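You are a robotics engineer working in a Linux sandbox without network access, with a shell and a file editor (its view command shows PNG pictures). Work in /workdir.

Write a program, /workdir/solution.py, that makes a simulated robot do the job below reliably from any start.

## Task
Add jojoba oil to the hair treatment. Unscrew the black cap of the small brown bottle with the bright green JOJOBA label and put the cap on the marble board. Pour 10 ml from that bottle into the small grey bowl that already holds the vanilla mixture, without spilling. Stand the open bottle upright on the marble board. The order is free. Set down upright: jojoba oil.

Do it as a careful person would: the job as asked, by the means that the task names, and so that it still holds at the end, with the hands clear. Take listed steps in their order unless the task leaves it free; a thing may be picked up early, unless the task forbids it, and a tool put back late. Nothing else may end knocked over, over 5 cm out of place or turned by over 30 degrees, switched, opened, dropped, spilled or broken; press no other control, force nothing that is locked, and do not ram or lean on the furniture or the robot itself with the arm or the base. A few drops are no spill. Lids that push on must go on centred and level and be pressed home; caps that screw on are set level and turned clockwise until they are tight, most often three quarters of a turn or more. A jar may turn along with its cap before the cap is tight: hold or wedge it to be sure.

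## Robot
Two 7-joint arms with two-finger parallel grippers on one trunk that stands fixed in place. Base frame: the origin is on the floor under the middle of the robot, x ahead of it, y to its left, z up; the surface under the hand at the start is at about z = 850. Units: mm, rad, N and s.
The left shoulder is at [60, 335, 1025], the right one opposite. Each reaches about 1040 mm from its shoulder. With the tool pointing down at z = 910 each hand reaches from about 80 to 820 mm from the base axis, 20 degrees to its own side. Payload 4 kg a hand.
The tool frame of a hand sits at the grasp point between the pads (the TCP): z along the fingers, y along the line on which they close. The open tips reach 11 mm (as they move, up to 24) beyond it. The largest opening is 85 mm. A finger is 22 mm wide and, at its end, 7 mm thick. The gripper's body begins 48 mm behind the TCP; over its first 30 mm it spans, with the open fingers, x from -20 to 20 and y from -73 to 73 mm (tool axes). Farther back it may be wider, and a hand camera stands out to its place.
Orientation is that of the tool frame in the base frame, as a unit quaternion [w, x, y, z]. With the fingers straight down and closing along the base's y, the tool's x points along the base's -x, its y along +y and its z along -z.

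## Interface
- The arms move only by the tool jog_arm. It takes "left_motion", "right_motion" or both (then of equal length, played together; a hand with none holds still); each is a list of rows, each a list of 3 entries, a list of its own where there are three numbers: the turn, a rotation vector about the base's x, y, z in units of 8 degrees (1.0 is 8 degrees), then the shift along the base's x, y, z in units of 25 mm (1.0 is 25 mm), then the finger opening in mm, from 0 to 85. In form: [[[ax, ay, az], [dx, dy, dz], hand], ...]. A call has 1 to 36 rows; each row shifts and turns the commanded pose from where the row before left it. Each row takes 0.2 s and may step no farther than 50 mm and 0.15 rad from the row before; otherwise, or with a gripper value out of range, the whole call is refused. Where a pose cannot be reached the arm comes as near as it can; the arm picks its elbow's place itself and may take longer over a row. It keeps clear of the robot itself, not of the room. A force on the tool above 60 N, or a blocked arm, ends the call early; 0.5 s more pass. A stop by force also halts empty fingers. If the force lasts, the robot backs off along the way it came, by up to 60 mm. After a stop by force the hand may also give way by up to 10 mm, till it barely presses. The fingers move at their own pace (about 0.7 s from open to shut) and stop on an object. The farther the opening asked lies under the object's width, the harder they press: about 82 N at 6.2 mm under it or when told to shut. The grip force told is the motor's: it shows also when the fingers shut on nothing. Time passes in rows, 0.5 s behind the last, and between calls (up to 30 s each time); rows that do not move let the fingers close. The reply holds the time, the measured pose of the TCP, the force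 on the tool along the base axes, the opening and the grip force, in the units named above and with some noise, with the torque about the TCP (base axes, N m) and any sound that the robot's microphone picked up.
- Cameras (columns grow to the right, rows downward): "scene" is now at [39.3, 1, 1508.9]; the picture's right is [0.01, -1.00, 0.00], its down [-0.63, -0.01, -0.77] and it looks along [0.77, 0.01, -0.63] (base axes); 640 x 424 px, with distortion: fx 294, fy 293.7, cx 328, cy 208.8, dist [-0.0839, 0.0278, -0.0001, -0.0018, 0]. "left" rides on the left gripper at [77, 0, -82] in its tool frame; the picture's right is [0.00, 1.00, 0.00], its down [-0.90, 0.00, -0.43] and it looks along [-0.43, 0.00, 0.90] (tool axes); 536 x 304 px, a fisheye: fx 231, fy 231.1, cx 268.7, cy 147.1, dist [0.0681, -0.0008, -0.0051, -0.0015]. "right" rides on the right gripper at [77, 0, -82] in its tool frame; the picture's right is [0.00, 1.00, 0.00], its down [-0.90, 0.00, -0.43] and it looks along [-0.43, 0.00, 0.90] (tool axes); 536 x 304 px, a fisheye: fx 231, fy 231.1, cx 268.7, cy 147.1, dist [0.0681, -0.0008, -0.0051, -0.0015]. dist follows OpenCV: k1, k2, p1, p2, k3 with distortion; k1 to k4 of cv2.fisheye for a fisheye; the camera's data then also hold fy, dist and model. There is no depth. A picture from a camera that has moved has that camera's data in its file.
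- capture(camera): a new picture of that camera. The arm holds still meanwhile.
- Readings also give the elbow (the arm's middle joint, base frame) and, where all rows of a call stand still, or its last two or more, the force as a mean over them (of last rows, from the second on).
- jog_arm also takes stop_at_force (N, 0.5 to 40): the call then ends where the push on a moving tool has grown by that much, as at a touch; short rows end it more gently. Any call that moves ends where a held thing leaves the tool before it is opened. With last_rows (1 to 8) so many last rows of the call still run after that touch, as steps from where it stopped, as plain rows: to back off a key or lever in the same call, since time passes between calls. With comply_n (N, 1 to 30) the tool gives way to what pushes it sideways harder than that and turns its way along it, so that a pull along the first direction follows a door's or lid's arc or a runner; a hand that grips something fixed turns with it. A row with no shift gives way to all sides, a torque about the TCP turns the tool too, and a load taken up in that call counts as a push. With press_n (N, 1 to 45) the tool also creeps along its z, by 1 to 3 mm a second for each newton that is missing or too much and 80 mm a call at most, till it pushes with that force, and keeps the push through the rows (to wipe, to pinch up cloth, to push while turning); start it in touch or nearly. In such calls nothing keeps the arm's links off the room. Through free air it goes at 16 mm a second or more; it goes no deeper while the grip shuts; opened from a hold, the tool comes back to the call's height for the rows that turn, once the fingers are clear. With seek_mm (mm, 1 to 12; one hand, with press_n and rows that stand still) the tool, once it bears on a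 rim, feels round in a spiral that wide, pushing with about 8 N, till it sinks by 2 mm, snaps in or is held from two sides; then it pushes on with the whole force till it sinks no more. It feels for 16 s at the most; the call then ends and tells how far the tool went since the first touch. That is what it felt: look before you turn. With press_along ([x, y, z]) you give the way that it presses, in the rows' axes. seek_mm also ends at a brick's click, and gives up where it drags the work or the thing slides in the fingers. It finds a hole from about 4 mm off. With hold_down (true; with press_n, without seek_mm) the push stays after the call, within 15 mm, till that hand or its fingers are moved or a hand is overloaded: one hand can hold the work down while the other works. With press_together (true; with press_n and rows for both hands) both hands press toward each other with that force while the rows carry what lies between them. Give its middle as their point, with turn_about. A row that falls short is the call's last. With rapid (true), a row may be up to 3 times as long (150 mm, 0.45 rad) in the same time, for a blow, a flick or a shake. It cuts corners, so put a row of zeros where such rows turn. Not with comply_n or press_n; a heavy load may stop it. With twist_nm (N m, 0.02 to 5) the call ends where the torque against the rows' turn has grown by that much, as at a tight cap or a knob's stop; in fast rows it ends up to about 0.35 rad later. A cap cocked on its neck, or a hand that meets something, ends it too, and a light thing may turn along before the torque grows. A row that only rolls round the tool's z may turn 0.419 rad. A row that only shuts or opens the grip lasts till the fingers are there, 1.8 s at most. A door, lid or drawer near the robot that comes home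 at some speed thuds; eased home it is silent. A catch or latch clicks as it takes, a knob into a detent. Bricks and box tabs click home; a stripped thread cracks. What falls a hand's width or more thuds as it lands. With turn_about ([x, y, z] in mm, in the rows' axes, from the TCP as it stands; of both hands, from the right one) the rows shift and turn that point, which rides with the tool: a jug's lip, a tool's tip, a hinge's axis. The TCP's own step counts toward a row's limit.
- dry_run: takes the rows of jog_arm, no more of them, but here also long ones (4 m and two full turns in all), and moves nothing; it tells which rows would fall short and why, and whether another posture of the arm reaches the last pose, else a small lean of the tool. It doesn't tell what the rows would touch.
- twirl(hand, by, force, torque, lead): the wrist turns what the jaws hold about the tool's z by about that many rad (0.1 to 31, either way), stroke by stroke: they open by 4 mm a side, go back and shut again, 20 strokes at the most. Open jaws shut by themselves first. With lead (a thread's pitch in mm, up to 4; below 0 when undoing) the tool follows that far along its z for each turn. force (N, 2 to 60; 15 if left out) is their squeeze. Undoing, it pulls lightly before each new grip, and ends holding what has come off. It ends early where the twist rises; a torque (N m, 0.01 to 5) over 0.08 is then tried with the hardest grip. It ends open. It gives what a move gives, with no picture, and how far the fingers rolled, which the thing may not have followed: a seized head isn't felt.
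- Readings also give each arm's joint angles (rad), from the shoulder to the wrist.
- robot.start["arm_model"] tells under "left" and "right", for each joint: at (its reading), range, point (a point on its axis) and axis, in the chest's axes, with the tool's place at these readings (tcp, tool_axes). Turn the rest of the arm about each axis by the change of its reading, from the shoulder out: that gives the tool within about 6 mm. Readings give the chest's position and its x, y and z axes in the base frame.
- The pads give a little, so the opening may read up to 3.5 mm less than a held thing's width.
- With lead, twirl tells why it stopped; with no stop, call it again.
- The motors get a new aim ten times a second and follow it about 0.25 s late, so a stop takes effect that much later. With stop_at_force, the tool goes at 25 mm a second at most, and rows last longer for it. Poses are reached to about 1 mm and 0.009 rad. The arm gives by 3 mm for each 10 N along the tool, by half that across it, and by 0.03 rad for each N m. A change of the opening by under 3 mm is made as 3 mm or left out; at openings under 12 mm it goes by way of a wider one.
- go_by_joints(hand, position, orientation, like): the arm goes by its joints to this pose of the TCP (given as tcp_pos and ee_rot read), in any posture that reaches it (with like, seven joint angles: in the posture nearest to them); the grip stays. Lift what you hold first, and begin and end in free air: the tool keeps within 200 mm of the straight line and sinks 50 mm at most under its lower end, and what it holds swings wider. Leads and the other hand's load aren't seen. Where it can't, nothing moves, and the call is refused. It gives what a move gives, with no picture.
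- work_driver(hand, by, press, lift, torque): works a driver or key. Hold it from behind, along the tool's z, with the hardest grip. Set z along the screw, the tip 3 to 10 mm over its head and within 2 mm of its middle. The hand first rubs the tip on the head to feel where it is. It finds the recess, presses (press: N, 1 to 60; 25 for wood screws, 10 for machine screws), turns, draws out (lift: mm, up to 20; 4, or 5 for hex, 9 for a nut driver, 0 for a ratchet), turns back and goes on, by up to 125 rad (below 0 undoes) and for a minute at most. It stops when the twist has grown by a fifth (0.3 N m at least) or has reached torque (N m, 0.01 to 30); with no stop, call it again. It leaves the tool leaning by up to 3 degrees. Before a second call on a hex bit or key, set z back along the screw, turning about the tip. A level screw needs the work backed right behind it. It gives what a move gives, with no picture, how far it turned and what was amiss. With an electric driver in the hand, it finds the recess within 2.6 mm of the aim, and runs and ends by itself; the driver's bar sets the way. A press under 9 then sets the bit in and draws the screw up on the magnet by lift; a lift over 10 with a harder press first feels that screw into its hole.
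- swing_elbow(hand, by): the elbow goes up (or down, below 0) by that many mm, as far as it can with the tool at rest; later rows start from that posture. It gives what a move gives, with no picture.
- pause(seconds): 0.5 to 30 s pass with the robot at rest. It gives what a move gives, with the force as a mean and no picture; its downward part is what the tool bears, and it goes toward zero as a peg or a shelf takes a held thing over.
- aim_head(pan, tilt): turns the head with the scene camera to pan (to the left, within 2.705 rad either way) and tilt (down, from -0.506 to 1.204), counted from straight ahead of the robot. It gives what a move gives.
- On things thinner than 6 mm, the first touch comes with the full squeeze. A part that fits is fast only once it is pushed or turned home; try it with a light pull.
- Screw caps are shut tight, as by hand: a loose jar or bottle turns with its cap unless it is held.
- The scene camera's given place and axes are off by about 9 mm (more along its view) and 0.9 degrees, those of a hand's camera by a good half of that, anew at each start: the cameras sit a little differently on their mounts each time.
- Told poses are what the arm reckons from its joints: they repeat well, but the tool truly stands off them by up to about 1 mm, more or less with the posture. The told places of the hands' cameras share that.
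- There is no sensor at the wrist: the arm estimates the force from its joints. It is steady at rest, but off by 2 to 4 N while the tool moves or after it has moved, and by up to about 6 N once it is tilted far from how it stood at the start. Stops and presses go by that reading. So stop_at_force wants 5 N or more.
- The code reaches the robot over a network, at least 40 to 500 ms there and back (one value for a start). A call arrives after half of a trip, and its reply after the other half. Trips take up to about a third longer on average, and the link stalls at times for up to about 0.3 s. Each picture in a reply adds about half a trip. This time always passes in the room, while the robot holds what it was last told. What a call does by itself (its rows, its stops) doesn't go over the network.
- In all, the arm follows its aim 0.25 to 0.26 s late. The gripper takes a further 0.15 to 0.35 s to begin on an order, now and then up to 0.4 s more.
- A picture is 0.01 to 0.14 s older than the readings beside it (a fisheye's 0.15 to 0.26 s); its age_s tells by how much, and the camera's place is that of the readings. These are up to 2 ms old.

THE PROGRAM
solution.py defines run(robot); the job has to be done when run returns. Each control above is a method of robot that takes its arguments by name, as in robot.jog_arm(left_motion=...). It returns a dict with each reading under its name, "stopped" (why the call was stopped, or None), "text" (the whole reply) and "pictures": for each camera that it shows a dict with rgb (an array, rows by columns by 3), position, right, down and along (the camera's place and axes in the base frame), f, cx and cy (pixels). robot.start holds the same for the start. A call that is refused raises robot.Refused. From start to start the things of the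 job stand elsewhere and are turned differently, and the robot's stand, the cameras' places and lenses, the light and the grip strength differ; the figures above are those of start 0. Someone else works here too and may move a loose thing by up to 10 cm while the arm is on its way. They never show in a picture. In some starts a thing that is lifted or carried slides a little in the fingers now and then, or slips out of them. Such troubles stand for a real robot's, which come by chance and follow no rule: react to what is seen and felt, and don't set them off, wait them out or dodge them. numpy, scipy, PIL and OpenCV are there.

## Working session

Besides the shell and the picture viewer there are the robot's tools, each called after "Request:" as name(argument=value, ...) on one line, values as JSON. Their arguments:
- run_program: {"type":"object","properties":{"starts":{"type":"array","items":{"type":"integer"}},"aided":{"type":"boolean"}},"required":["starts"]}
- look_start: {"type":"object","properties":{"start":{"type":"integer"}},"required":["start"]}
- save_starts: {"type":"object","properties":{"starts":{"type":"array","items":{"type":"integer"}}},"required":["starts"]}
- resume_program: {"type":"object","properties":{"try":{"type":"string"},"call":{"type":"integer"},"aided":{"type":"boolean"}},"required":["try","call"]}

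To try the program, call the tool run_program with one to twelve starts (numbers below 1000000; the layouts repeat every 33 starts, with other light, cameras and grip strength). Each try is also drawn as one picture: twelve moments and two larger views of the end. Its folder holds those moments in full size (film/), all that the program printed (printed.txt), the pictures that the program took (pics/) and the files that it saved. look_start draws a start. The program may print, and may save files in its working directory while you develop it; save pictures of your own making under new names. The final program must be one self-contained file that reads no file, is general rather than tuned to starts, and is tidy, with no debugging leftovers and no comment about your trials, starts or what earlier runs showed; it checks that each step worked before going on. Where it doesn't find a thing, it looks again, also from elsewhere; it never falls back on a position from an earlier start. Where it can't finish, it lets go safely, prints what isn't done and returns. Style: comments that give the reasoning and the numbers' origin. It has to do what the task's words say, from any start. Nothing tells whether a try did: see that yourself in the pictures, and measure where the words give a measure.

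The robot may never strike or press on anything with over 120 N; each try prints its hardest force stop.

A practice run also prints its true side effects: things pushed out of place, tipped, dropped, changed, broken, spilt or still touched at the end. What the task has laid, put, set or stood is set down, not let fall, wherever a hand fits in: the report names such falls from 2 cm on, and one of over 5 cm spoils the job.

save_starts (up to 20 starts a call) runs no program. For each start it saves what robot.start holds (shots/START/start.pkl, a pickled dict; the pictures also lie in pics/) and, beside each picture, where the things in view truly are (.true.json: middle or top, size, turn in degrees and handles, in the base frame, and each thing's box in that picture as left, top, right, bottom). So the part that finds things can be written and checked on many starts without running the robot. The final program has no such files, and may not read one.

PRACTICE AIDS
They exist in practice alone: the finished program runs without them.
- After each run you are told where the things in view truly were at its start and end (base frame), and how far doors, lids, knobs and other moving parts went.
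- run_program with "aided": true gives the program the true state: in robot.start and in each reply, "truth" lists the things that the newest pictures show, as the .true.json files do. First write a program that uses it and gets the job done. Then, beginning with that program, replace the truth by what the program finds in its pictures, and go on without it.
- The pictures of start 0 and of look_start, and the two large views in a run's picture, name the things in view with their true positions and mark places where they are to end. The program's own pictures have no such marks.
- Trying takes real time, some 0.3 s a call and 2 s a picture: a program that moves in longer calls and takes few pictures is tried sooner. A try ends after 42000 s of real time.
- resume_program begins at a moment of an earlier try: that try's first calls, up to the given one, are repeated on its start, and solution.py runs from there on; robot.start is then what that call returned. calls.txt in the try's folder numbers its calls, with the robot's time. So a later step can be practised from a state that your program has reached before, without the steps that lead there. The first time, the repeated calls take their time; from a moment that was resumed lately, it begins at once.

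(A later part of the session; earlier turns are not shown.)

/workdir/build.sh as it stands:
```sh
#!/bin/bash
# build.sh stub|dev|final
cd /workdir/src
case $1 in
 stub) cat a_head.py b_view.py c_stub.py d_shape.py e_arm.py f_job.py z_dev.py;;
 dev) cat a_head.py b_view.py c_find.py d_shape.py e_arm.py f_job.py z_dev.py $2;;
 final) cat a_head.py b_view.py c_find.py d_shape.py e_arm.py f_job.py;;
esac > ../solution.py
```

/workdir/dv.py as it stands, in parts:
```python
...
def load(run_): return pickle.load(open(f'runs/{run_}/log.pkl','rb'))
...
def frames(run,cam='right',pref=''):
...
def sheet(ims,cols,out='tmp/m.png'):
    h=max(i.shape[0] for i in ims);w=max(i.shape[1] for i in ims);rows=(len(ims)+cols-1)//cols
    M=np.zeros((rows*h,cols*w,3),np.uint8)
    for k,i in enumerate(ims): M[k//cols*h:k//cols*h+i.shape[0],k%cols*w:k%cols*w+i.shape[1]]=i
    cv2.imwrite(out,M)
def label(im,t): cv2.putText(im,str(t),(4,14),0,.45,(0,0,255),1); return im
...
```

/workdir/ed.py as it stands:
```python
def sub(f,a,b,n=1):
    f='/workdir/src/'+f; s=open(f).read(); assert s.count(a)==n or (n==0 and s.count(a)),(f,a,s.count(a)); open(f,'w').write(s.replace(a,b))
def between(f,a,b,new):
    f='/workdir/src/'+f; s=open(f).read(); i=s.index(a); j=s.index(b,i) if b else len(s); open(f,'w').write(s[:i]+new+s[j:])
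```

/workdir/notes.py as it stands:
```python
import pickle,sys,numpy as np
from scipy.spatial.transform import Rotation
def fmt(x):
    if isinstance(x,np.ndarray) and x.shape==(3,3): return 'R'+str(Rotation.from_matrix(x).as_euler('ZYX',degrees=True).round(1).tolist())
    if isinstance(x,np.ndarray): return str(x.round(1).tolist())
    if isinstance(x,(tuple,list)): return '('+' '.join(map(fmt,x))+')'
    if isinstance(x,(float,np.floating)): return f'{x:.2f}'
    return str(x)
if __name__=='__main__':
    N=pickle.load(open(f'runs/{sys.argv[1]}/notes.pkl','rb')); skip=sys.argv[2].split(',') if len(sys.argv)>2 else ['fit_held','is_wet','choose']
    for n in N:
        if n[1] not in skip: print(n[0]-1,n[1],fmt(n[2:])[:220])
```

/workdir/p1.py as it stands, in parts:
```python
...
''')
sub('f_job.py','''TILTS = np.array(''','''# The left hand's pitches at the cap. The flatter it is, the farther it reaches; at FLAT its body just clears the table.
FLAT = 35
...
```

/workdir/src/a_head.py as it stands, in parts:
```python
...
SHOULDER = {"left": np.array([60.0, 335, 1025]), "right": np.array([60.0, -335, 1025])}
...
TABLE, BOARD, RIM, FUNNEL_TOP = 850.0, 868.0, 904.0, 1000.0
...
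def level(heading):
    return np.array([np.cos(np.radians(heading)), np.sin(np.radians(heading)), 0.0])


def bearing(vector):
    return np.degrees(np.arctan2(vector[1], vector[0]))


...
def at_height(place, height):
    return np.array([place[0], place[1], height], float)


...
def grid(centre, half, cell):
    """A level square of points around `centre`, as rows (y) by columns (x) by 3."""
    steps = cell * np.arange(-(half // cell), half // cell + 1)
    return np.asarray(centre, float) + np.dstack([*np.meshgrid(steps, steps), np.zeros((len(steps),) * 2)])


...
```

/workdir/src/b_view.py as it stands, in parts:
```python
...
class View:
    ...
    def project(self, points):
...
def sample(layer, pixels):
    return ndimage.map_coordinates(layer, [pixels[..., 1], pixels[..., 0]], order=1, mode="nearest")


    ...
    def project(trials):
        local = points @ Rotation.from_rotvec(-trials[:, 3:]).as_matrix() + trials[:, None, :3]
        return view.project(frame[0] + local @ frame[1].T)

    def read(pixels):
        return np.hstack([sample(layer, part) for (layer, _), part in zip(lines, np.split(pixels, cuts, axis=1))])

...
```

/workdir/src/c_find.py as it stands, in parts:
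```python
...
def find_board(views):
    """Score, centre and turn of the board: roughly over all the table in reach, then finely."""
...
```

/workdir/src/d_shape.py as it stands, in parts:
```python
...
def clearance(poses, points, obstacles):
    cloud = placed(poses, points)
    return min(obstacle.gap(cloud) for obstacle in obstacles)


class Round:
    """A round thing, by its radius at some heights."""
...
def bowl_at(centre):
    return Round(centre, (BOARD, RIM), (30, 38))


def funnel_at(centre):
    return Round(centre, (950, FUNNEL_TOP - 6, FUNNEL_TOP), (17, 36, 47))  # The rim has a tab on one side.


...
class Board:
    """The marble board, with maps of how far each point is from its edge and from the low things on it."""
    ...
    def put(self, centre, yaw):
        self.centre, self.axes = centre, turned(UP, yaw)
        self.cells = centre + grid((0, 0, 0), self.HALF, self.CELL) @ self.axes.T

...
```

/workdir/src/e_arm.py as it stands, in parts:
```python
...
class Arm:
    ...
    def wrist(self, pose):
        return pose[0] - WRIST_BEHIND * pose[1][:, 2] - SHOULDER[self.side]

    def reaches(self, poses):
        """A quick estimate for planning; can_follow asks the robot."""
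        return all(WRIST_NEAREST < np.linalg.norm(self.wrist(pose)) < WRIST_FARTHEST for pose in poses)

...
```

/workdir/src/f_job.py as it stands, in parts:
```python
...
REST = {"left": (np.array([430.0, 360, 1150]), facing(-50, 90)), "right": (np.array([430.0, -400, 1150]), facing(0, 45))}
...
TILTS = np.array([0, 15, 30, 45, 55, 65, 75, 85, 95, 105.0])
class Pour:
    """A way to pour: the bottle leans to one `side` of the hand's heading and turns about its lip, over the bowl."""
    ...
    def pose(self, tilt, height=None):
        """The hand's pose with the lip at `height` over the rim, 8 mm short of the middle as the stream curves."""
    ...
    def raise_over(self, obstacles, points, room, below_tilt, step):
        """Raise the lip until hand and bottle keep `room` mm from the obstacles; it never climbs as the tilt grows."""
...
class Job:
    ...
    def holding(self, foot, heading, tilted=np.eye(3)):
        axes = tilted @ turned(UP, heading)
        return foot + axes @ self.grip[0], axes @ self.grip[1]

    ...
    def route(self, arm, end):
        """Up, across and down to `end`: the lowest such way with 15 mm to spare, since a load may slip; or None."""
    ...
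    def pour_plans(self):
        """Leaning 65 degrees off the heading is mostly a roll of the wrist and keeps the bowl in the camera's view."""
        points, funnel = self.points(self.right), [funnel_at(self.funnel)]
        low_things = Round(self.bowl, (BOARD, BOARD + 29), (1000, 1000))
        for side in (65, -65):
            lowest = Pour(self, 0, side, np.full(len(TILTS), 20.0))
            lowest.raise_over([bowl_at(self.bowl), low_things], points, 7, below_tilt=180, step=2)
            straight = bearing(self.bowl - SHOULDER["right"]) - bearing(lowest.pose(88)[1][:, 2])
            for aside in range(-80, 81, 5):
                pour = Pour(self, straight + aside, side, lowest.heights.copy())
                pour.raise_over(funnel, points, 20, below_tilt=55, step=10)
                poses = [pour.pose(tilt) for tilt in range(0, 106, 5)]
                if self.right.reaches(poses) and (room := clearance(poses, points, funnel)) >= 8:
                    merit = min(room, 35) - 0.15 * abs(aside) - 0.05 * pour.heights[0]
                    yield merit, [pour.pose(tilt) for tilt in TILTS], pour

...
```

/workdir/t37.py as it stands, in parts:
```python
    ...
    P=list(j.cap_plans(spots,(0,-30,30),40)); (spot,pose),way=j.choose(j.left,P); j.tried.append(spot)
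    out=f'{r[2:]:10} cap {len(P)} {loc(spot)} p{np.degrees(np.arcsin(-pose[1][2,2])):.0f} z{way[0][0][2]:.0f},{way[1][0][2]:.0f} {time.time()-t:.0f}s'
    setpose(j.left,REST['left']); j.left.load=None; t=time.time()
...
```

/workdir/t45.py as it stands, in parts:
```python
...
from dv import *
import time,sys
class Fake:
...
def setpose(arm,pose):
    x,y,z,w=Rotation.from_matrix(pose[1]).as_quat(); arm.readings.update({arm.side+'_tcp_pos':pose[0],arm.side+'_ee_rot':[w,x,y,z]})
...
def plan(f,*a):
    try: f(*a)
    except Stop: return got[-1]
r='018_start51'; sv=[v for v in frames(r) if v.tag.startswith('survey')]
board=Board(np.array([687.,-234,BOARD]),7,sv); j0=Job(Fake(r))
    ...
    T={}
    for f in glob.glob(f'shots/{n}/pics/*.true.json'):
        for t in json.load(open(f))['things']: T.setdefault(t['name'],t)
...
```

Request:
run_program(starts=[57,58,59,60,61,62,63,64,65])

```text
start 57: the program ran to its end; ended at 286 s after 111 calls; force stops 0; side effects: mixing bowl was pushed out of place; picture: runs/022_start57/film.png
truly, at the start (base frame, mm): jojoba oil bottle middle [550.0, 30.0, 891.0], turned -90.0 degrees; marble board middle [729.0, -245.0, 859.0], turned 6.0 degrees; small mixing bowl middle [739.0, -298.0, 886.0], turned 6.0 degrees; bottle cap middle [550.0, 30.0, 928.0], turned -90.0 degrees
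truly, at the end (base frame, mm): jojoba oil bottle middle [660.0, -226.0, 909.0], turned -87.0 degrees; marble board middle [729.0, -245.0, 859.0], turned 6.0 degrees; small mixing bowl middle [733.0, -785.0, 886.0], turned -32.0 degrees; kitchen scale tare button middle [669.0, -870.0, 869.0], slid to -0.0 (shut 0.0, open 2.0); kitchen scale middle [755.0, -815.0, 859.0], turned -90.0 degrees; half-teaspoon measure middle [704.0, -637.0, 852.0], turned -2.0 degrees; teaspoon measure middle [708.0, -585.0, 852.0], turned -8.0 degrees; bottle cap middle [725.0, 290.0, 940.0], turned -72.0 degrees; china bowl middle [925.0, -635.0, 871.0], turned -90.0 degrees; left bulb wall of the serum bottle middle [691.0, 562.0, 948.0], slid to -0.0 (shut 0.0, open 4.0); lab beaker middle [970.0, -850.0, 897.0], turned -110.0 degrees; right table drawer middle [558.0, -500.0, 751.0], slid to 0.0 (shut 0.0, open 320.0); bottle cap middle [745.0, 465.0, 925.0], turned -65.0 degrees; vanilla extract bottle middle [725.0, 290.0, 897.0], turned -72.0 degrees; dropper middle [690.0, 565.0, 898.0], turned -70.0 degrees; bottle cap middle [780.0, 380.0, 925.0], turned -78.0 degrees
truly, parts that move: left bulb wall of the serum bottle slides from 0 (shut) to 4 (open) mm: -0 at the start, -0 to -0 on the way, -0 at the end; left table drawer slides from 0 (shut) to 320 (open) mm: 0 at the start, 0 to 0 on the way, 0 at the end; right bulb wall of the serum bottle slides from 0 (shut) to 4 (open) mm: -0 at the start, -0 to -0 on the way, -0 at the end; right bulb wall of the blue bottle slides from 0 (shut) to 4 (open) mm: -0 at the start, -0 to -0 on the way, -0 at the end; right table drawer slides from 0 (shut) to 320 (open) mm: 0 at the start, 0 to 0 on the way, 0 at the end; kitchen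 scale tare button slides from 0 (shut) to 2 (open) mm: -0 at the start, -0 to -0 on the way, -0 at the end
The puddle shows 9.4 ml of oil.
All is done.
oil [0.2, 9.4] end 88.4 regrips 0 dry 0 refused 0 pitches [70]

start 58: the program ran to its end; ended at 287 s after 109 calls; force stops 0; side effects: mixing bowl was pushed out of place; picture: runs/022_start58/film.png
truly, at the start (base frame, mm): jojoba oil bottle middle [500.0, 130.0, 891.0], turned -90.0 degrees; marble board middle [740.0, -144.0, 859.0], turned -18.0 degrees; small mixing bowl middle [728.0, -196.0, 886.0], turned -18.0 degrees; bottle cap middle [500.0, 130.0, 928.0], turned -90.0 degrees
truly, at the end (base frame, mm): jojoba oil bottle middle [735.0, -62.0, 909.0], turned -101.0 degrees; marble board middle [740.0, -144.0, 859.0], turned -18.0 degrees; small mixing bowl middle [685.0, -686.0, 886.0], turned -56.0 degrees; kitchen scale tare button middle [619.0, -770.0, 869.0], slid to -0.0 (shut 0.0, open 2.0); kitchen scale middle [705.0, -715.0, 859.0], turned -90.0 degrees; half-teaspoon measure middle [654.0, -537.0, 852.0], turned -2.0 degrees; teaspoon measure middle [658.0, -485.0, 852.0], turned -8.0 degrees; bottle cap middle [675.0, 390.0, 940.0], turned -72.0 degrees; vanilla extract bottle middle [675.0, 390.0, 897.0], turned -72.0 degrees; china bowl middle [875.0, -535.0, 871.0], turned -90.0 degrees; lab beaker middle [920.0, -750.0, 897.0], turned -110.0 degrees; bottle cap middle [730.0, 480.0, 925.0], turned -78.0 degrees; right table drawer middle [508.0, -400.0, 751.0], slid to 0.0 (shut 0.0, open 320.0); bottle cap middle [695.0, 565.0, 925.0], turned -65.0 degrees; left table drawer middle [509.0, 300.0, 751.0], slid to 0.0 (shut 0.0, open 320.0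); rosemary oil bottle middle [730.0, 480.0, 889.0], turned -78.0 degrees
truly, parts that move: left table drawer slides from 0 (shut) to 320 (open) mm: 0 at the start, 0 to 0 on the way, 0 at the end; left bulb wall of the serum bottle slides from 0 (shut) to 4 (open) mm: -0 at the start, -0 to -0 on the way, -0 at the end; right bulb wall of the serum bottle slides from 0 (shut) to 4 (open) mm: -0 at the start, -0 to -0 on the way, -0 at the end; right bulb wall of the blue bottle slides from 0 (shut) to 4 (open) mm: -0 at the start, -0 to -0 on the way, -0 at the end; right table drawer slides from 0 (shut) to 320 (open) mm: 0 at the start, 0 to 0 on the way, 0 at the end; kitchen scale tare button slides from 0 (shut) to 2 (open) mm: -0 at the start, -0 to -0 on the way, -0 at the end; dial turns from 0 (shut) to 355 (open) degrees: 0 at the start, 0 to 0 on the way, 0 at the end
The puddle shows 9.6 ml of oil.
All is done.
oil [0.2, 9.6] end 88.4 regrips 1 dry 0 refused 0 pitches [80]

start 59: the program ran to its end; ended at 309 s after 110 calls; force stops 0; side effects: mixing bowl was pushed out of place; picture: runs/022_start59/film.png
truly, at the start (base frame, mm): jojoba oil bottle middle [550.0, 130.0, 891.0], turned -90.0 degrees; marble board middle [767.0, 87.0, 859.0], turned 89.0 degrees; small mixing bowl middle [821.0, 90.0, 886.0], turned 89.0 degrees; bottle cap middle [550.0, 130.0, 928.0], turned -90.0 degrees
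truly, at the end (base frame, mm): jojoba oil bottle middle [744.0, 55.0, 909.0], turned -76.0 degrees; marble board middle [767.0, 87.0, 859.0], turned 89.0 degrees; small mixing bowl middle [737.0, -684.0, 886.0], turned 53.0 degrees; kitchen scale tare button middle [669.0, -770.0, 869.0], slid to -0.0 (shut 0.0, open 2.0); kitchen scale middle [755.0, -715.0, 859.0], turned -90.0 degrees; half-teaspoon measure middle [704.0, -537.0, 852.0], turned -2.0 degrees; teaspoon measure middle [708.0, -485.0, 852.0], turned -8.0 degrees; bottle cap middle [725.0, 390.0, 940.0], turned -72.0 degrees; china bowl middle [925.0, -535.0, 871.0], turned -90.0 degrees; lab beaker middle [970.0, -750.0, 897.0], turned -110.0 degrees; right table drawer middle [558.0, -400.0, 751.0], slid to 0.0 (shut 0.0, open 320.0); vanilla extract bottle middle [725.0, 390.0, 897.0], turned -72.0 degrees; left table drawer middle [559.0, 300.0, 751.0], slid to 0.0 (shut 0.0, open 320.0); bottle cap middle [780.0, 480.0, 925.0], turned -78.0 degrees; bottle cap middle [745.0, 565.0, 925.0], turned -65.0 degrees; left bulb wall of the serum bottle middle [691.0, 662.0, 948.0], slid to -0.0 (shut 0.0, open 4.0)
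truly, parts that move: left table drawer slides from 0 (shut) to 320 (open) mm: 0 at the start, 0 to 0 on the way, 0 at the end; left bulb wall of the serum bottle slides from 0 (shut) to 4 (open) mm: -0 at the start, -0 to -0 on the way, -0 at the end; right bulb wall of the blue bottle slides from 0 (shut) to 4 (open) mm: -0 at the start, -0 to -0 on the way, -0 at the end; right bulb wall of the serum bottle slides from 0 (shut) to 4 (open) mm: -0 at the start, -0 to -0 on the way, -0 at the end; left bulb wall of the blue bottle slides from 0 (shut) to 4 (open) mm: -0 at the start, -0 to -0 on the way, -0 at the end; right table drawer slides from 0 (shut) to 320 (open) mm: 0 at the start, 0 to 0 on the way, 0 at the end; kitchen scale tare button slides from 0 (shut) to 2 (open) mm: -0 at the start, -0 to -0 on the way, -0 at the end; dial turns from 0 (shut) to 355 (open) degrees: 0 at the start, 0 to 0 on the way, 0 at the end
The puddle shows 9.2 ml of oil.
All is done.
oil [0.2, 9.2] end 88.4 regrips 0 dry 0 refused 0 pitches [90]

start 60: the program ran to its end; ended at 165 s after 63 calls; force stops 0; side effects: none; picture: runs/022_start60/film.png
truly, at the start (base frame, mm): jojoba oil bottle middle [600.0, 80.0, 891.0], turned -90.0 degrees; marble board middle [827.0, 51.0, 859.0], turned -98.0 degrees; small mixing bowl middle [774.0, 54.0, 886.0], turned -98.0 degrees; bottle cap middle [600.0, 80.0, 928.0], turned -90.0 degrees; funnel middle [721.0, -42.0, 963.0], turned -108.0 degrees; cobalt dropper bottle middle [723.0, -37.0, 907.0], turned -98.0 degrees; left table drawer middle [609.0, 250.0, 751.0], slid to 0.0 (shut 0.0, open 320.0); bottle cap middle [775.0, 340.0, 940.0], turned -72.0 degrees; dropper middle [803.0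, -111.0, 876.0], turned -89.0 degrees; vanilla extract bottle middle [775.0, 340.0, 897.0], turned -72.0 degrees
truly, at the end (base frame, mm): jojoba oil bottle middle [601.0, 81.0, 891.0], turned -91.0 degrees; marble board middle [827.0, 51.0, 859.0], turned -98.0 degrees; small mixing bowl middle [774.0, 54.0, 886.0], turned -98.0 degrees; bottle cap middle [775.0, 340.0, 940.0], turned -72.0 degrees; vanilla extract bottle middle [775.0, 340.0, 897.0], turned -72.0 degrees; right table drawer middle [608.0, -450.0, 751.0], slid to 0.0 (shut 0.0, open 320.0); left bulb wall of the serum bottle middle [741.0, 612.0, 948.0], slid to -0.0 (shut 0.0, open 4.0)
truly, parts that move: left table drawer slides from 0 (shut) to 320 (open) mm: 0 at the start, 0 to 0 on the way, 0 at the end; left bulb wall of the serum bottle slides from 0 (shut) to 4 (open) mm: -0 at the start, -0 to -0 on the way, -0 at the end; right bulb wall of the blue bottle slides from 0 (shut) to 4 (open) mm: -0 at the start, -0 to -0 on the way, -0 at the end; left bulb wall of the blue bottle slides from 0 (shut) to 4 (open) mm: -0 at the start, -0 to -0 on the way, -0 at the end; right table drawer slides from 0 (shut) to 320 (open) mm: 0 at the start, 0 to 0 on the way, 0 at the end
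pour: there is no clear way for the right hand
pour: there is no clear way for the right hand
pour: there is no clear way for the right hand
pour: there is no clear way for the right hand
pour: there is no clear way for the right hand
Not done, or not seen to be: set the cap upright on the board, pour 10 ml, stand the bottle on the board.
oil [] end None regrips 0 dry 0 refused 0 pitches [70]
Traceback (most recent call last):
  File "solution.py", line 1243, in run
    epilogue(r, j)
    ~~~~~~~~^^^^^^
  File "solution.py", line 1250, in epilogue
    things = [job.board, funnel_at(job.funnel), bottle_at(job.bottle)]; plans = []
                                                ~~~~~~~~~^^^^^^^^^^^^
  File "solution.py", line 518, in bottle_at
    return Round(foot, foot[2] + np.array([56, 68, CAP_TOP]), (17, 12, 12))
                       ~~~~^^^
TypeError: 'NoneType' object is not subscriptable

start 61: the program ran to its end; ended at 285 s after 112 calls; force stops 0; side effects: mixing bowl was pushed out of place; picture: runs/022_start61/film.png
truly, at the start (base frame, mm): jojoba oil bottle middle [550.0, 80.0, 891.0], turned -90.0 degrees; marble board middle [656.0, -197.0, 859.0], turned 95.0 degrees; small mixing bowl middle [709.0, -188.0, 886.0], turned 95.0 degrees; bottle cap middle [550.0, 80.0, 928.0], turned -90.0 degrees; tablespoon measure middle [646.0, -93.0, 871.0], turned -149.0 degrees
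truly, at the end (base frame, mm): jojoba oil bottle middle [609.0, -239.0, 909.0], turned -97.0 degrees; marble board middle [656.0, -197.0, 859.0], turned 95.0 degrees; small mixing bowl middle [734.0, -738.0, 886.0], turned 44.0 degrees; kitchen scale tare button middle [669.0, -820.0, 869.0], slid to -0.0 (shut 0.0, open 2.0); kitchen scale middle [755.0, -765.0, 859.0], turned -90.0 degrees; half-teaspoon measure middle [704.0, -587.0, 852.0], turned -2.0 degrees; teaspoon measure middle [708.0, -535.0, 852.0], turned -8.0 degrees; bottle cap middle [725.0, 340.0, 940.0], turned -72.0 degrees; china bowl middle [925.0, -585.0, 871.0], turned -90.0 degrees; lab beaker middle [970.0, -800.0, 897.0], turned -110.0 degrees; right table drawer middle [558.0, -450.0, 751.0], slid to 0.0 (shut 0.0, open 320.0); vanilla extract bottle middle [725.0, 340.0, 897.0], turned -72.0 degrees; bottle cap middle [745.0, 515.0, 925.0], turned -65.0 degrees; bottle cap middle [780.0, 430.0, 925.0], turned -78.0 degrees; left table drawer middle [559.0, 250.0, 751.0], slid to 0.0 (shut 0.0, open 320.0); peppermint oil bottle middle [745.0, 515.0, 889.0], turned -65.0 degrees
truly, parts that move: left bulb wall of the serum bottle slides from 0 (shut) to 4 (open) mm: -0 at the start, -0 to -0 on the way, -0 at the end; left table drawer slides from 0 (shut) to 320 (open) mm: 0 at the start, 0 to 0 on the way, 0 at the end; right bulb wall of the blue bottle slides from 0 (shut) to 4 (open) mm: -0 at the start, -0 to -0 on the way, -0 at the end; left bulb wall of the blue bottle slides from 0 (shut) to 4 (open) mm: -0 at the start, -0 to -0 on the way, -0 at the end; right bulb wall of the serum bottle slides from 0 (shut) to 4 (open) mm: -0 at the start, -0 to -0 on the way, -0 at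 the end; right table drawer slides from 0 (shut) to 320 (open) mm: 0 at the start, 0 to 0 on the way, 0 at the end; kitchen scale tare button slides from 0 (shut) to 2 (open) mm: -0 at the start, -0 to -0 on the way, -0 at the end; dial turns from 0 (shut) to 355 (open) degrees: 0 at the start, 0 to 0 on the way, 0 at the end
The puddle shows 9.4 ml of oil.
All is done.
oil [0.0, 9.4] end 89.6 regrips 0 dry 0 refused 0 pitches [80]

start 62: the program ran to its end; ended at 324 s after 133 calls; force stops 0; side effects: mixing bowl was pushed out of place; picture: runs/022_start62/film.png
truly, at the start (base frame, mm): jojoba oil bottle middle [600.0, 80.0, 891.0], turned -90.0 degrees; marble board middle [818.0, -257.0, 859.0], turned -19.0 degrees; small mixing bowl middle [804.0, -309.0, 886.0], turned -19.0 degrees; bottle cap middle [600.0, 80.0, 928.0], turned -90.0 degrees; left table drawer middle [609.0, 250.0, 751.0], slid to 0.0 (shut 0.0, open 320.0); bottle cap middle [775.0, 340.0, 940.0], turned -72.0 degrees
truly, at the end (base frame, mm): jojoba oil bottle middle [861.0, -195.0, 909.0], turned -119.0 degrees; marble board middle [818.0, -257.0, 859.0], turned -19.0 degrees; small mixing bowl middle [784.0, -734.0, 886.0], turned -50.0 degrees; kitchen scale tare button middle [719.0, -820.0, 869.0], slid to -0.0 (shut 0.0, open 2.0); kitchen scale middle [805.0, -765.0, 859.0], turned -90.0 degrees; half-teaspoon measure middle [754.0, -587.0, 852.0], turned -2.0 degrees; teaspoon measure middle [758.0, -536.0, 852.0], turned -8.0 degrees; china bowl middle [975.0, -585.0, 871.0], turned -90.0 degrees; lab beaker middle [1020.0, -800.0, 897.0], turned -110.0 degrees; right table drawer middle [608.0, -450.0, 751.0], slid to 0.0 (shut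 0.0, open 320.0); bottle cap middle [775.0, 340.0, 940.0], turned -72.0 degrees; funnel middle [887.0, -380.0, 963.0], turned -30.0 degrees; cobalt dropper bottle middle [882.0, -377.0, 907.0], turned -19.0 degrees; vanilla extract bottle middle [775.0, 340.0, 897.0], turned -72.0 degrees
truly, parts that move: left table drawer slides from 0 (shut) to 320 (open) mm: 0 at the start, 0 to 0 on the way, 0 at the end; left bulb wall of the serum bottle slides from 0 (shut) to 4 (open) mm: -0 at the start, -0 to -0 on the way, -0 at the end; right bulb wall of the serum bottle slides from 0 (shut) to 4 (open) mm: -0 at the start, -0 to -0 on the way, -0 at the end; right bulb wall of the blue bottle slides from 0 (shut) to 4 (open) mm: -0 at the start, -0 to -0 on the way, -0 at the end; right table drawer slides from 0 (shut) to 320 (open) mm: 0 at the start, 0 to 0 on the way, 0 at the end; kitchen scale tare button slides from 0 (shut) to 2 (open) mm: -0 at the start, -0 to -0 on the way, -0 at the end; dial turns from 0 (shut) to 355 (open) degrees: 0 at the start, 0 to 0 on the way, 0 at the end
The puddle shows 9.6 ml of oil.
All is done.
oil [0.6, 9.6] end 89.0 regrips 0 dry 0 refused 0 pitches [90, 56, 56]

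start 63: the program ran to its end; ended at 294 s after 111 calls; force stops 0; side effects: mixing bowl was pushed out of place; picture: runs/022_start63/film.png
truly, at the start (base frame, mm): jojoba oil bottle middle [500.0, 80.0, 891.0], turned -90.0 degrees; marble board middle [502.0, -189.0, 859.0], turned 17.0 degrees; small mixing bowl middle [522.0, -239.0, 886.0], turned 17.0 degrees; bottle cap middle [500.0, 80.0, 928.0], turned -90.0 degrees; bottle cap middle [675.0, 340.0, 940.0], turned -72.0 degrees; funnel middle [631.0, -247.0, 963.0], turned 7.0 degrees; vanilla extract bottle middle [675.0, 340.0, 897.0], turned -72.0 degrees; left table drawer middle [509.0, 250.0, 751.0], slid to 0.0 (shut 0.0, open 320.0); tablespoon measure middle [602.0, -158.0, 871.0], turned 134.0 degrees; cobalt dropper bottle middle [625.0, -247.0, 907.0], turned 17.0 degrees
truly, at the end (base frame, mm): jojoba oil bottle middle [448.0, -154.0, 909.0], turned -126.0 degrees; marble board middle [502.0, -189.0, 859.0], turned 17.0 degrees; small mixing bowl middle [690.0, -737.0, 886.0], turned -28.0 degrees; kitchen scale tare button middle [619.0, -820.0, 869.0], slid to -0.0 (shut 0.0, open 2.0); kitchen scale middle [705.0, -765.0, 859.0], turned -90.0 degrees; half-teaspoon measure middle [654.0, -587.0, 852.0], turned -2.0 degrees; teaspoon measure middle [658.0, -535.0, 852.0], turned -8.0 degrees; bottle cap middle [675.0, 340.0, 940.0], turned -72.0 degrees; vanilla extract bottle middle [675.0, 340.0, 897.0], turned -72.0 degrees; china bowl middle [875.0, -585.0, 871.0], turned -90.0 degrees; bottle cap middle [730.0, 430.0, 925.0], turned -78.0 degrees; lab beaker middle [920.0, -800.0, 897.0], turned -110.0 degrees; right table drawer middle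 [508.0, -450.0, 751.0], slid to 0.0 (shut 0.0, open 320.0); peppermint oil bottle middle [695.0, 515.0, 889.0], turned -65.0 degrees; rosemary oil bottle middle [730.0, 430.0, 889.0], turned -78.0 degrees; left table drawer middle [509.0, 250.0, 751.0], slid to 0.0 (shut 0.0, open 320.0)
truly, parts that move: left table drawer slides from 0 (shut) to 320 (open) mm: 0 at the start, 0 to 0 on the way, 0 at the end; left bulb wall of the serum bottle slides from 0 (shut) to 4 (open) mm: -0 at the start, -0 to -0 on the way, -0 at the end; right bulb wall of the blue bottle slides from 0 (shut) to 4 (open) mm: -0 at the start, -0 to -0 on the way, -0 at the end; right bulb wall of the serum bottle slides from 0 (shut) to 4 (open) mm: -0 at the start, -0 to -0 on the way, -0 at the end; left bulb wall of the blue bottle slides from 0 (shut) to 4 (open) mm: -0 at the start, -0 to -0 on the way, -0 at the end; right table drawer slides from 0 (shut) to 320 (open) mm: 0 at the start, 0 to 0 on the way, 0 at the end; kitchen scale tare button slides from 0 (shut) to 2 (open) mm: -0 at the start, -0 to -0 on the way, -0 at the end
The puddle shows 10.2 ml of oil.
All is done.
oil [0.2, 10.2] end 89.4 regrips 2 dry 0 refused 0 pitches [90]

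start 64: the program ran to its end; ended at 324 s after 114 calls; force stops 0; side effects: mixing bowl was pushed out of place; picture: runs/022_start64/film.png
truly, at the start (base frame, mm): jojoba oil bottle middle [550.0, 30.0, 891.0], turned -90.0 degrees; marble board middle [824.0, 9.0, 859.0], turned -4.0 degrees; small mixing bowl middle [825.0, -44.0, 886.0], turned -4.0 degrees; bottle cap middle [550.0, 30.0, 928.0], turned -90.0 degrees
truly, at the end (base frame, mm): jojoba oil bottle middle [794.0, 85.0, 909.0], turned -79.0 degrees; marble board middle [824.0, 9.0, 859.0], turned -4.0 degrees; small mixing bowl middle [732.0, -784.0, 886.0], turned -62.0 degrees; kitchen scale tare button middle [669.0, -870.0, 869.0], slid to -0.0 (shut 0.0, open 2.0); kitchen scale middle [755.0, -815.0, 859.0], turned -90.0 degrees; half-teaspoon measure middle [704.0, -637.0, 852.0], turned -2.0 degrees; teaspoon measure middle [708.0, -585.0, 852.0], turned -8.0 degrees; bottle cap middle [725.0, 290.0, 940.0], turned -72.0 degrees; china bowl middle [925.0, -635.0, 871.0], turned -90.0 degrees; left bulb wall of the serum bottle middle [691.0, 562.0, 948.0], slid to -0.0 (shut 0.0, open 4.0); lab beaker middle [970.0, -850.0, 897.0], turned -110.0 degrees; right table drawer middle [558.0, -500.0, 751.0], slid to 0.0 (shut 0.0, open 320.0); bottle cap middle [745.0, 465.0, 925.0], turned -65.0 degrees; vanilla extract bottle middle [725.0, 290.0, 897.0], turned -72.0 degrees; dropper middle [690.0, 565.0, 898.0], turned -70.0 degrees; bottle cap middle [780.0, 380.0, 925.0], turned -78.0 degrees
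truly, parts that move: left bulb wall of the serum bottle slides from 0 (shut) to 4 (open) mm: -0 at the start, -0 to -0 on the way, -0 at the end; left table drawer slides from 0 (shut) to 320 (open) mm: 0 at the start, 0 to 0 on the way, 0 at the end; right bulb wall of the serum bottle slides from 0 (shut) to 4 (open) mm: -0 at the start, -0 to -0 on the way, -0 at the end; right bulb wall of the blue bottle slides from 0 (shut) to 4 (open) mm: -0 at the start, -0 to -0 on the way, -0 at the end; right table drawer slides from 0 (shut) to 320 (open) mm: 0 at the start, 0 to 0 on the way, 0 at the end; kitchen scale tare button slides from 0 (shut) to 2 (open) mm: -0 at the start, -0 to -0 on the way, -0 at the end
The puddle shows 11.0 ml of oil.
All is done.
oil [1.2, 11.0] end 90.5 regrips 1 dry 0 refused 0 pitches [80]

start 65: the program ran to its end; ended at 294 s after 113 calls; force stops 0; side effects: mixing bowl was pushed out of place; picture: runs/022_start65/film.png
truly, at the start (base frame, mm): jojoba oil bottle middle [500.0, 130.0, 891.0], turned -90.0 degrees; marble board middle [658.0, -163.0, 859.0], turned -96.0 degrees; small mixing bowl middle [605.0, -162.0, 886.0], turned -96.0 degrees; bottle cap middle [500.0, 130.0, 928.0], turned -90.0 degrees; funnel middle [556.0, -260.0, 963.0], turned -106.0 degrees; cobalt dropper bottle middle [558.0, -255.0, 907.0], turned -96.0 degrees; right bulb wall of the blue bottle middle [591.0, -326.0, 884.0], slid to -0.0 (shut 0.0, open 4.0); tablespoon measure middle [650.0, -268.0, 871.0], turned 21.0 degrees; dropper middle [640.0, -326.0, 876.0], turned -87.0 degrees; bottle cap middle [675.0, 390.0, 940.0], turned -72.0 degrees; vanilla extract bottle middle [675.0, 390.0, 897.0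], turned -72.0 degrees; left table drawer middle [509.0, 300.0, 751.0], slid to 0.0 (shut 0.0, open 320.0)
truly, at the end (base frame, mm): jojoba oil bottle middle [742.0, -159.0, 909.0], turned -18.0 degrees; marble board middle [658.0, -163.0, 859.0], turned -96.0 degrees; small mixing bowl middle [684.0, -685.0, 886.0], turned -52.0 degrees; kitchen scale tare button middle [619.0, -770.0, 869.0], slid to -0.0 (shut 0.0, open 2.0); kitchen scale middle [705.0, -715.0, 859.0], turned -90.0 degrees; half-teaspoon measure middle [654.0, -537.0, 852.0], turned -2.0 degrees; teaspoon measure middle [658.0, -485.0, 852.0], turned -8.0 degrees; bottle cap middle [675.0, 390.0, 940.0], turned -72.0 degrees; vanilla extract bottle middle [675.0, 390.0, 897.0], turned -72.0 degrees; left bulb wall of the blue bottle middle [591.0, -331.0, 884.0], slid to -0.0 (shut 0.0, open 4.0); right bulb wall of the blue bottle middle [591.0, -326.0, 884.0], slid to -0.0 (shut 0.0, open 4.0); china bowl middle [875.0, -535.0, 871.0], turned -90.0 degrees; dropper middle [640.0, -326.0, 876.0], turned -87.0 degrees; lab beaker middle [920.0, -750.0, 897.0], turned -110.0 degrees; right table drawer middle [508.0, -400.0, 751.0], slid to 0.0 (shut 0.0, open 320.0); left table drawer middle [509.0, 300.0, 751.0], slid to 0.0 (shut 0.0, open 320.0)
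truly, parts that move: right bulb wall of the blue bottle slides from 0 (shut) to 4 (open) mm: -0 at the start, -0 to -0 on the way, -0 at the end; left table drawer slides from 0 (shut) to 320 (open) mm: 0 at the start, 0 to 0 on the way, 0 at the end; left bulb wall of the serum bottle slides from 0 (shut) to 4 (open) mm: -0 at the start, -0 to -0 on the way, -0 at the end; right bulb wall of the serum bottle slides from 0 (shut) to 4 (open) mm: -0 at the start, -0 to -0 on the way, -0 at the end; right table drawer slides from 0 (shut) to 320 (open) mm: 0 at the start, 0 to 0 on the way, 0 at the end; left bulb wall of the blue bottle slides from 0 (shut) to 4 (open) mm: -0 at the start, -0 to -0 on the way, -0 at the end; kitchen scale tare button slides from 0 (shut) to 2 (open) mm: -0 at the start, -0 to -0 on the way, -0 at the end
The puddle shows 10.4 ml of oil.
All is done.
oil [0.0, 10.4] end 89.6 regrips 0 dry 0 refused 0 pitches [70]
```

```bash
cd /workdir && cat > t49.py <<'EOF'
from dv import *
import sys
ims=[]
for r in [r for r in sorted(os.listdir('runs')) if r[:3] in sys.argv[1:]]:
    F=frames(r,'right','run>epilogue')+frames(r,'right','epilogue')
    if not F: continue
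    v=F[-1]; N=pickle.load(open(f'runs/{r}/notes.pkl','rb')); J=[n[2] for n in N if n[1]=='fit_standing' and n[2] is not None][0]
    cells=grid(at_height(J+(140,-845,0),868),80,0.5)[::-1,::-1].transpose(1,0,2)[100:,:]; px=v.project(cells)
    im=np.dstack([sample(v.rgb[:,:,k],px) for k in (2,1,0)]).clip(0,255).astype(np.uint8)
    ims.append(label(im,r[-3:]+' '+str([round(float(n[2]),1) for n in N if n[1]=='measure_oil'])))
sheet(ims,4)
EOF
python t49.py 022; python notes.py 022_start60 | cut -c1-170 | head -20
```

```text
0 spot_label ([596.6, 68.7, 850.0])
3 find_board ((0.64 [825.0, 50.0, 868.0] 261.50))
5 find_board ((0.65 [829.0, 59.0, 868.0] 260.75))
5 find_bowl ((0.61 [776.5, 57.5, 903.0]))
5 find_funnel ((0.93 [725.5, -34.0, 999.0]))
7 spot_label ([592.5, 79.2, 868.0])
7 spot_label ([604.7, 81.3, 850.0])
7 fit_standing ([603.5, 80.9, 850.0])
11 spot_label ([593.0, 79.6, 868.0])
11 spot_label ([602.0, 80.6, 850.0])
11 fit_standing ([601.3, 80.8, 850.0])
13 spot_label ([588.3, 78.8, 868.0])
13 spot_label ([602.6, 80.6, 850.0])
13 fit_standing ([600.6, 80.4, 850.0])
16 fit_standing ([600.3, 79.0, 850.0])
16 note_grip (([-6.5, 0.3, 36.9] R[-0.3, -69.9, -179.8]))
44 find_bowl ((0.54 [778.0, 54.5, 903.0]))
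44 find_funnel ((0.50 [725.5, -41.5, 999.0]))
44 find_cap ([826.5, 149.1, 868.0])
```

View /workdir/tmp/m.png

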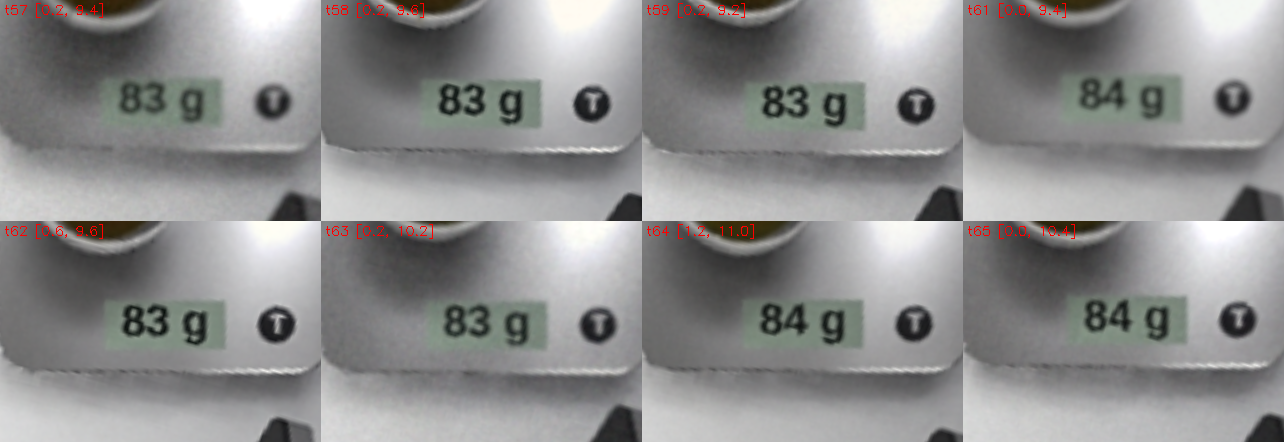

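```bash
cd /workdir && cat > t50.py <<'EOF'
from dv import *
r='022_start60'; L=load(r)
class Fake: start=L[0][3]
j=Job(Fake()); sv=[v for v in frames(r) if v.tag.startswith('survey')]; s,c,y=find_board(sv); j.board=Board(c,y,sv)
j.bowl=np.array([778,54.5,903]); j.funnel=np.array([725.5,-34,999])
for n,t,k,rep in L[:46]: j.right.readings.update(rep)
j.right.load=32; j.grip=[n for n in pickle.load(open(f'runs/{r}/notes.pkl','rb')) if n[1]=='note_grip'][0][2]
points, funnel = j.points(j.right), [funnel_at(j.funnel)]
low_things = Round(j.bowl, (BOARD, BOARD + 29), (1000, 1000))
for side in (65,-65,90,-90,45,-45):
    lowest = Pour(j, 0, side, np.full(len(TILTS), 20.0))
    lowest.raise_over([bowl_at(j.bowl), low_things], points, 7, below_tilt=180, step=2)
    straight = bearing(j.bowl - SHOULDER["right"]) - bearing(lowest.pose(88)[1][:, 2]); out=f'{side} {lowest.heights[[0,4,7,9]]} '
    for aside in range(-80, 81, 10):
        pour = Pour(j, straight + aside, side, lowest.heights.copy())
        pour.raise_over(funnel, points, 20, below_tilt=55, step=10)
        poses = [pour.pose(tilt) for tilt in range(0, 106, 5)]
        out+=f' {aside}:{clearance(poses, points, funnel):.0f}/{max(np.linalg.norm(j.right.wrist(p)) for p in poses):.0f}'
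    print(out)
P=sorted(j.pour_plans(),key=lambda p:-p[0]); print([(round(p[0]),round(p[2].heading),p[2].side,p[2].heights[0],j.route(j.right,p[1][0]) is not None) for p in P])
EOF
python t50.py
```

```text
65 [90. 58. 30. 22.]  -80:-12/799 -70:-14/750 -60:-10/701 -50:-15/655 -40:-18/613 -30:-17/577 -20:-24/584 -10:-23/623 0:-22/669 10:-20/714 20:-21/717 30:-24/741 40:-21/775 50:-22/811 60:-24/857 70:-12/901 80:-0/942
-65 [90. 58. 30. 22.]  -80:45/942 -70:45/901 -60:45/858 -50:33/812 -40:22/764 -30:11/726 -20:2/705 -10:-10/704 0:-23/658 10:-24/611 20:-23/582 30:-22/578 40:-22/613 50:-20/655 60:-22/702 70:-24/750 80:-21/800
90 [90. 70. 64. 62.]  -80:-20/771 -70:-19/719 -60:-13/668 -50:-13/620 -40:-15/579 -30:-21/547 -20:-22/535 -10:-20/547 0:-24/570 10:-20/604 20:-21/645 30:-19/692 40:-22/717 50:-19/733 60:-23/782 70:-11/834 80:-4/883
-90 [90. 70. 64. 62.]  -80:43/884 -70:43/834 -60:43/783 -50:36/730 -40:23/706 -30:9/682 -20:-2/633 -10:-10/600 0:-21/566 10:-19/545 20:-21/535 30:-21/547 40:-22/579 50:-20/621 60:-23/668 70:-19/719 80:-24/771
45 [90. 56. 28. 20.]  -80:-11/821 -70:-13/780 -60:-12/739 -50:-18/700 -40:-19/664 -30:-20/653 -20:-24/688 -10:-21/713 0:-25/735 10:-18/764 20:-18/793 30:-15/824 40:-21/849 50:-23/886 60:-24/921 70:-24/953 80:-8/981
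-45 [90. 56. 28. 20.]  -80:45/982 -70:45/954 -60:35/922 -50:24/887 -40:14/850 -30:5/812 -20:-6/776 -10:-21/745 0:-25/718 10:-21/700 20:-20/677 30:-15/635 40:-17/665 50:-17/701 60:-25/740 70:-23/780 80:-24/821
[]
```

```bash
cd /workdir && sed -i 's/for side in (65,-65,90,-90,45,-45)/for side in (-65,-70,-75,-80,-85)/; s/for aside in range(-80, 81, 10)/for aside in range(-50, -24, 5)/; s|/{max(np.linalg.norm(j.right.wrist(p)) for p in poses):.0f}|/{max(np.linalg.norm(j.right.wrist(p)) for p in poses):.0f}@{5*np.argmax([np.linalg.norm(j.right.wrist(p)) for p in poses])}|' t50.py && python t50.py; python - <<'EOF'
import pickle,numpy as np
m=pickle.load(open('/workdir/runs/018_start51/log.pkl','rb'))[0][3]['arm_model']['right']
P=np.array(m['point']); print(P.round(), np.round(m['range'],2).tolist(), m['tcp'])
EOF
```

```text
-65 [90. 58. 30. 22.]  -50:33/812@55 -45:28/788@55 -40:22/764@55 -35:17/742@45 -30:11/726@30 -25:4/713@25
-70 [90. 58. 32. 30.]  -50:34/794@55 -45:28/769@55 -40:22/745@55 -35:16/725@35 -30:10/712@20 -25:5/705@5
-75 [90. 58. 40. 38.]  -50:35/776@55 -45:29/751@55 -40:22/727@50 -35:16/711@25 -30:10/705@5 -25:4/705@0
-80 [90. 58. 48. 44.]  -50:36/760@55 -45:30/735@55 -40:24/712@30 -35:17/706@0 -30:11/706@0 -25:4/706@0
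-85 [90. 62. 56. 50.]  -50:35/745@55 -45:28/719@55 -40:21/706@0 -35:14/706@0 -30:7/706@0 -25:1/681@0
[]
[[  60. -330. -128.]
 [  63. -334.    0.]
 [  66. -340.  210.]
 [  62. -335.  421.]
 [ 236. -236.  482.]
 [ 325. -189.  513.]
 [ 325. -189.  346.]] [[-3.05, 3.05], [-2.2, 2.2], [-3.05, 3.05], [0.03, 2.53], [-3.05, 3.05], [-2.04, 2.04], [-3.05, 3.05]] [325.3, -189.0, 203.5]
```

```bash
cd /workdir && python - <<'EOF'
from ed import *
sub('f_job.py','''        """Leaning 65 degrees off the heading is mostly a roll of the wrist and keeps the bowl in the camera's view."""
''','''        """Leaning 65 degrees off the heading is mostly a roll of the wrist and keeps the bowl in the camera's view.

        Leaning farther aside gets round the funnel better, but the lip has to stay higher.
        """
''')
sub('f_job.py','for side in (65, -65):','for side in (65, -65, 74, -74, 83, -83):')
sub('f_job.py','merit = min(room, 35) - 0.15 * abs(aside) - 0.05 * pour.heights[0]','merit = min(room, 35) - 1.3 * abs(side) - 0.15 * abs(aside) - 0.05 * pour.heights[0]')
sub('f_job.py','''                pour = Pour(self, straight + aside, side, lowest.heights.copy())
''','''                pour = Pour(self, straight + aside, side, lowest.heights.copy())
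                if not self.right.reaches([pour.pose(88)]):
                    continue
''')
EOF
cat > t51.py <<'EOF'
from dv import *
import time,sys,copy
exec(open('t45.py').read().split("r='018_start51'")[0].split('import time,sys')[1])
r='018_start51'; sv=[v for v in frames(r) if v.tag.startswith('survey')]
board=Board(np.array([687.,-234,BOARD]),7,sv); j0=Job(Fake(r)); rng=np.random.default_rng(0)
for n in range(int(sys.argv[1]),33,2):
    T={}
    for f in glob.glob(f'shots/{n}/pics/*.true.json'):
        for t in json.load(open(f))['things']: T.setdefault(t['name'],t)
    B=T['marble board']; bc=at_height(B['centre'],BOARD); j=copy.copy(j0); out=f'{n:2}'
    board.put(bc,B['yaw']); j.board=board; F=bc+board.axes@[101.1,-91.4,0]; W=at_height(T['small mixing bowl']['centre'],RIM-1)
    J=at_height(T['jojoba oil bottle']['centre'],TABLE); h=bearing(J-SHOULDER['right'])-30
    setpose(j.right,j.holding(J,h)); j.right.load=32; setpose(j.left,REST['left']); j.left.load=None
    for k in range(2):
        j.bowl=W+k*4*level(bearing(W-SHOULDER['right'])); j.funnel=F+k*10*level(bearing(W-F)); t=time.time()
        try:
            pour,way=plan(j.choose,j.right,j.pour_plans()); out+=f" {pour.side}/{clearance([pour.pose(t) for t in range(0,106,5)],j.points(j.right),[funnel_at(j.funnel)]):.0f}"
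        except Trouble: out+=' NONE'
    print(out+f' {time.time()-t:.0f}s',flush=True)
EOF
(python t51.py 0 > tmp/a.txt 2>&1 & python t51.py 1 > tmp/b.txt 2>&1; wait); cat tmp/a.txt tmp/b.txt | sort -n | paste - - - -
```

```text
 0 -65/38 -65/37 1s	 1 65/48 65/35 1s	 2 65/68 65/57 1s	 3 -65/61 -65/48 1s
 4 65/50 65/36 1s	 5 65/68 65/58 1s	 6 -65/39 -65/38 1s	 7 -65/43 -65/39 1s
 8 -65/36 -65/34 1s	 9 65/50 65/36 1s	10 65/68 65/57 1s	11 -65/59 -65/47 1s
12 65/40 65/38 1s	13 65/36 65/35 1s	14 -65/17 -65/10 1s	15 -65/61 -65/49 1s
16 -65/39 -65/37 1s	17 -65/26 -65/14 1s	18 -65/55 -65/41 1s	19 -65/55 -65/42 1s
20 65/66 65/54 1s	21 65/67 65/56 1s	22 65/60 65/47 1s	23 -65/37 -65/36 1s
24 -65/54 -65/41 1s	25 -65/65 -65/53 1s	26 65/62 65/49 1s	27 -65/13 -74/13 1s
28 65/67 65/56 1s	29 -65/63 -65/51 1s	30 -65/44 -65/32 1s	31 -65/64 -65/52 1s
32 -65/39 -65/38 1s			
```

```bash
cd /workdir && ./build.sh dev && python -c "import solution"
```

```text
(no output)
```

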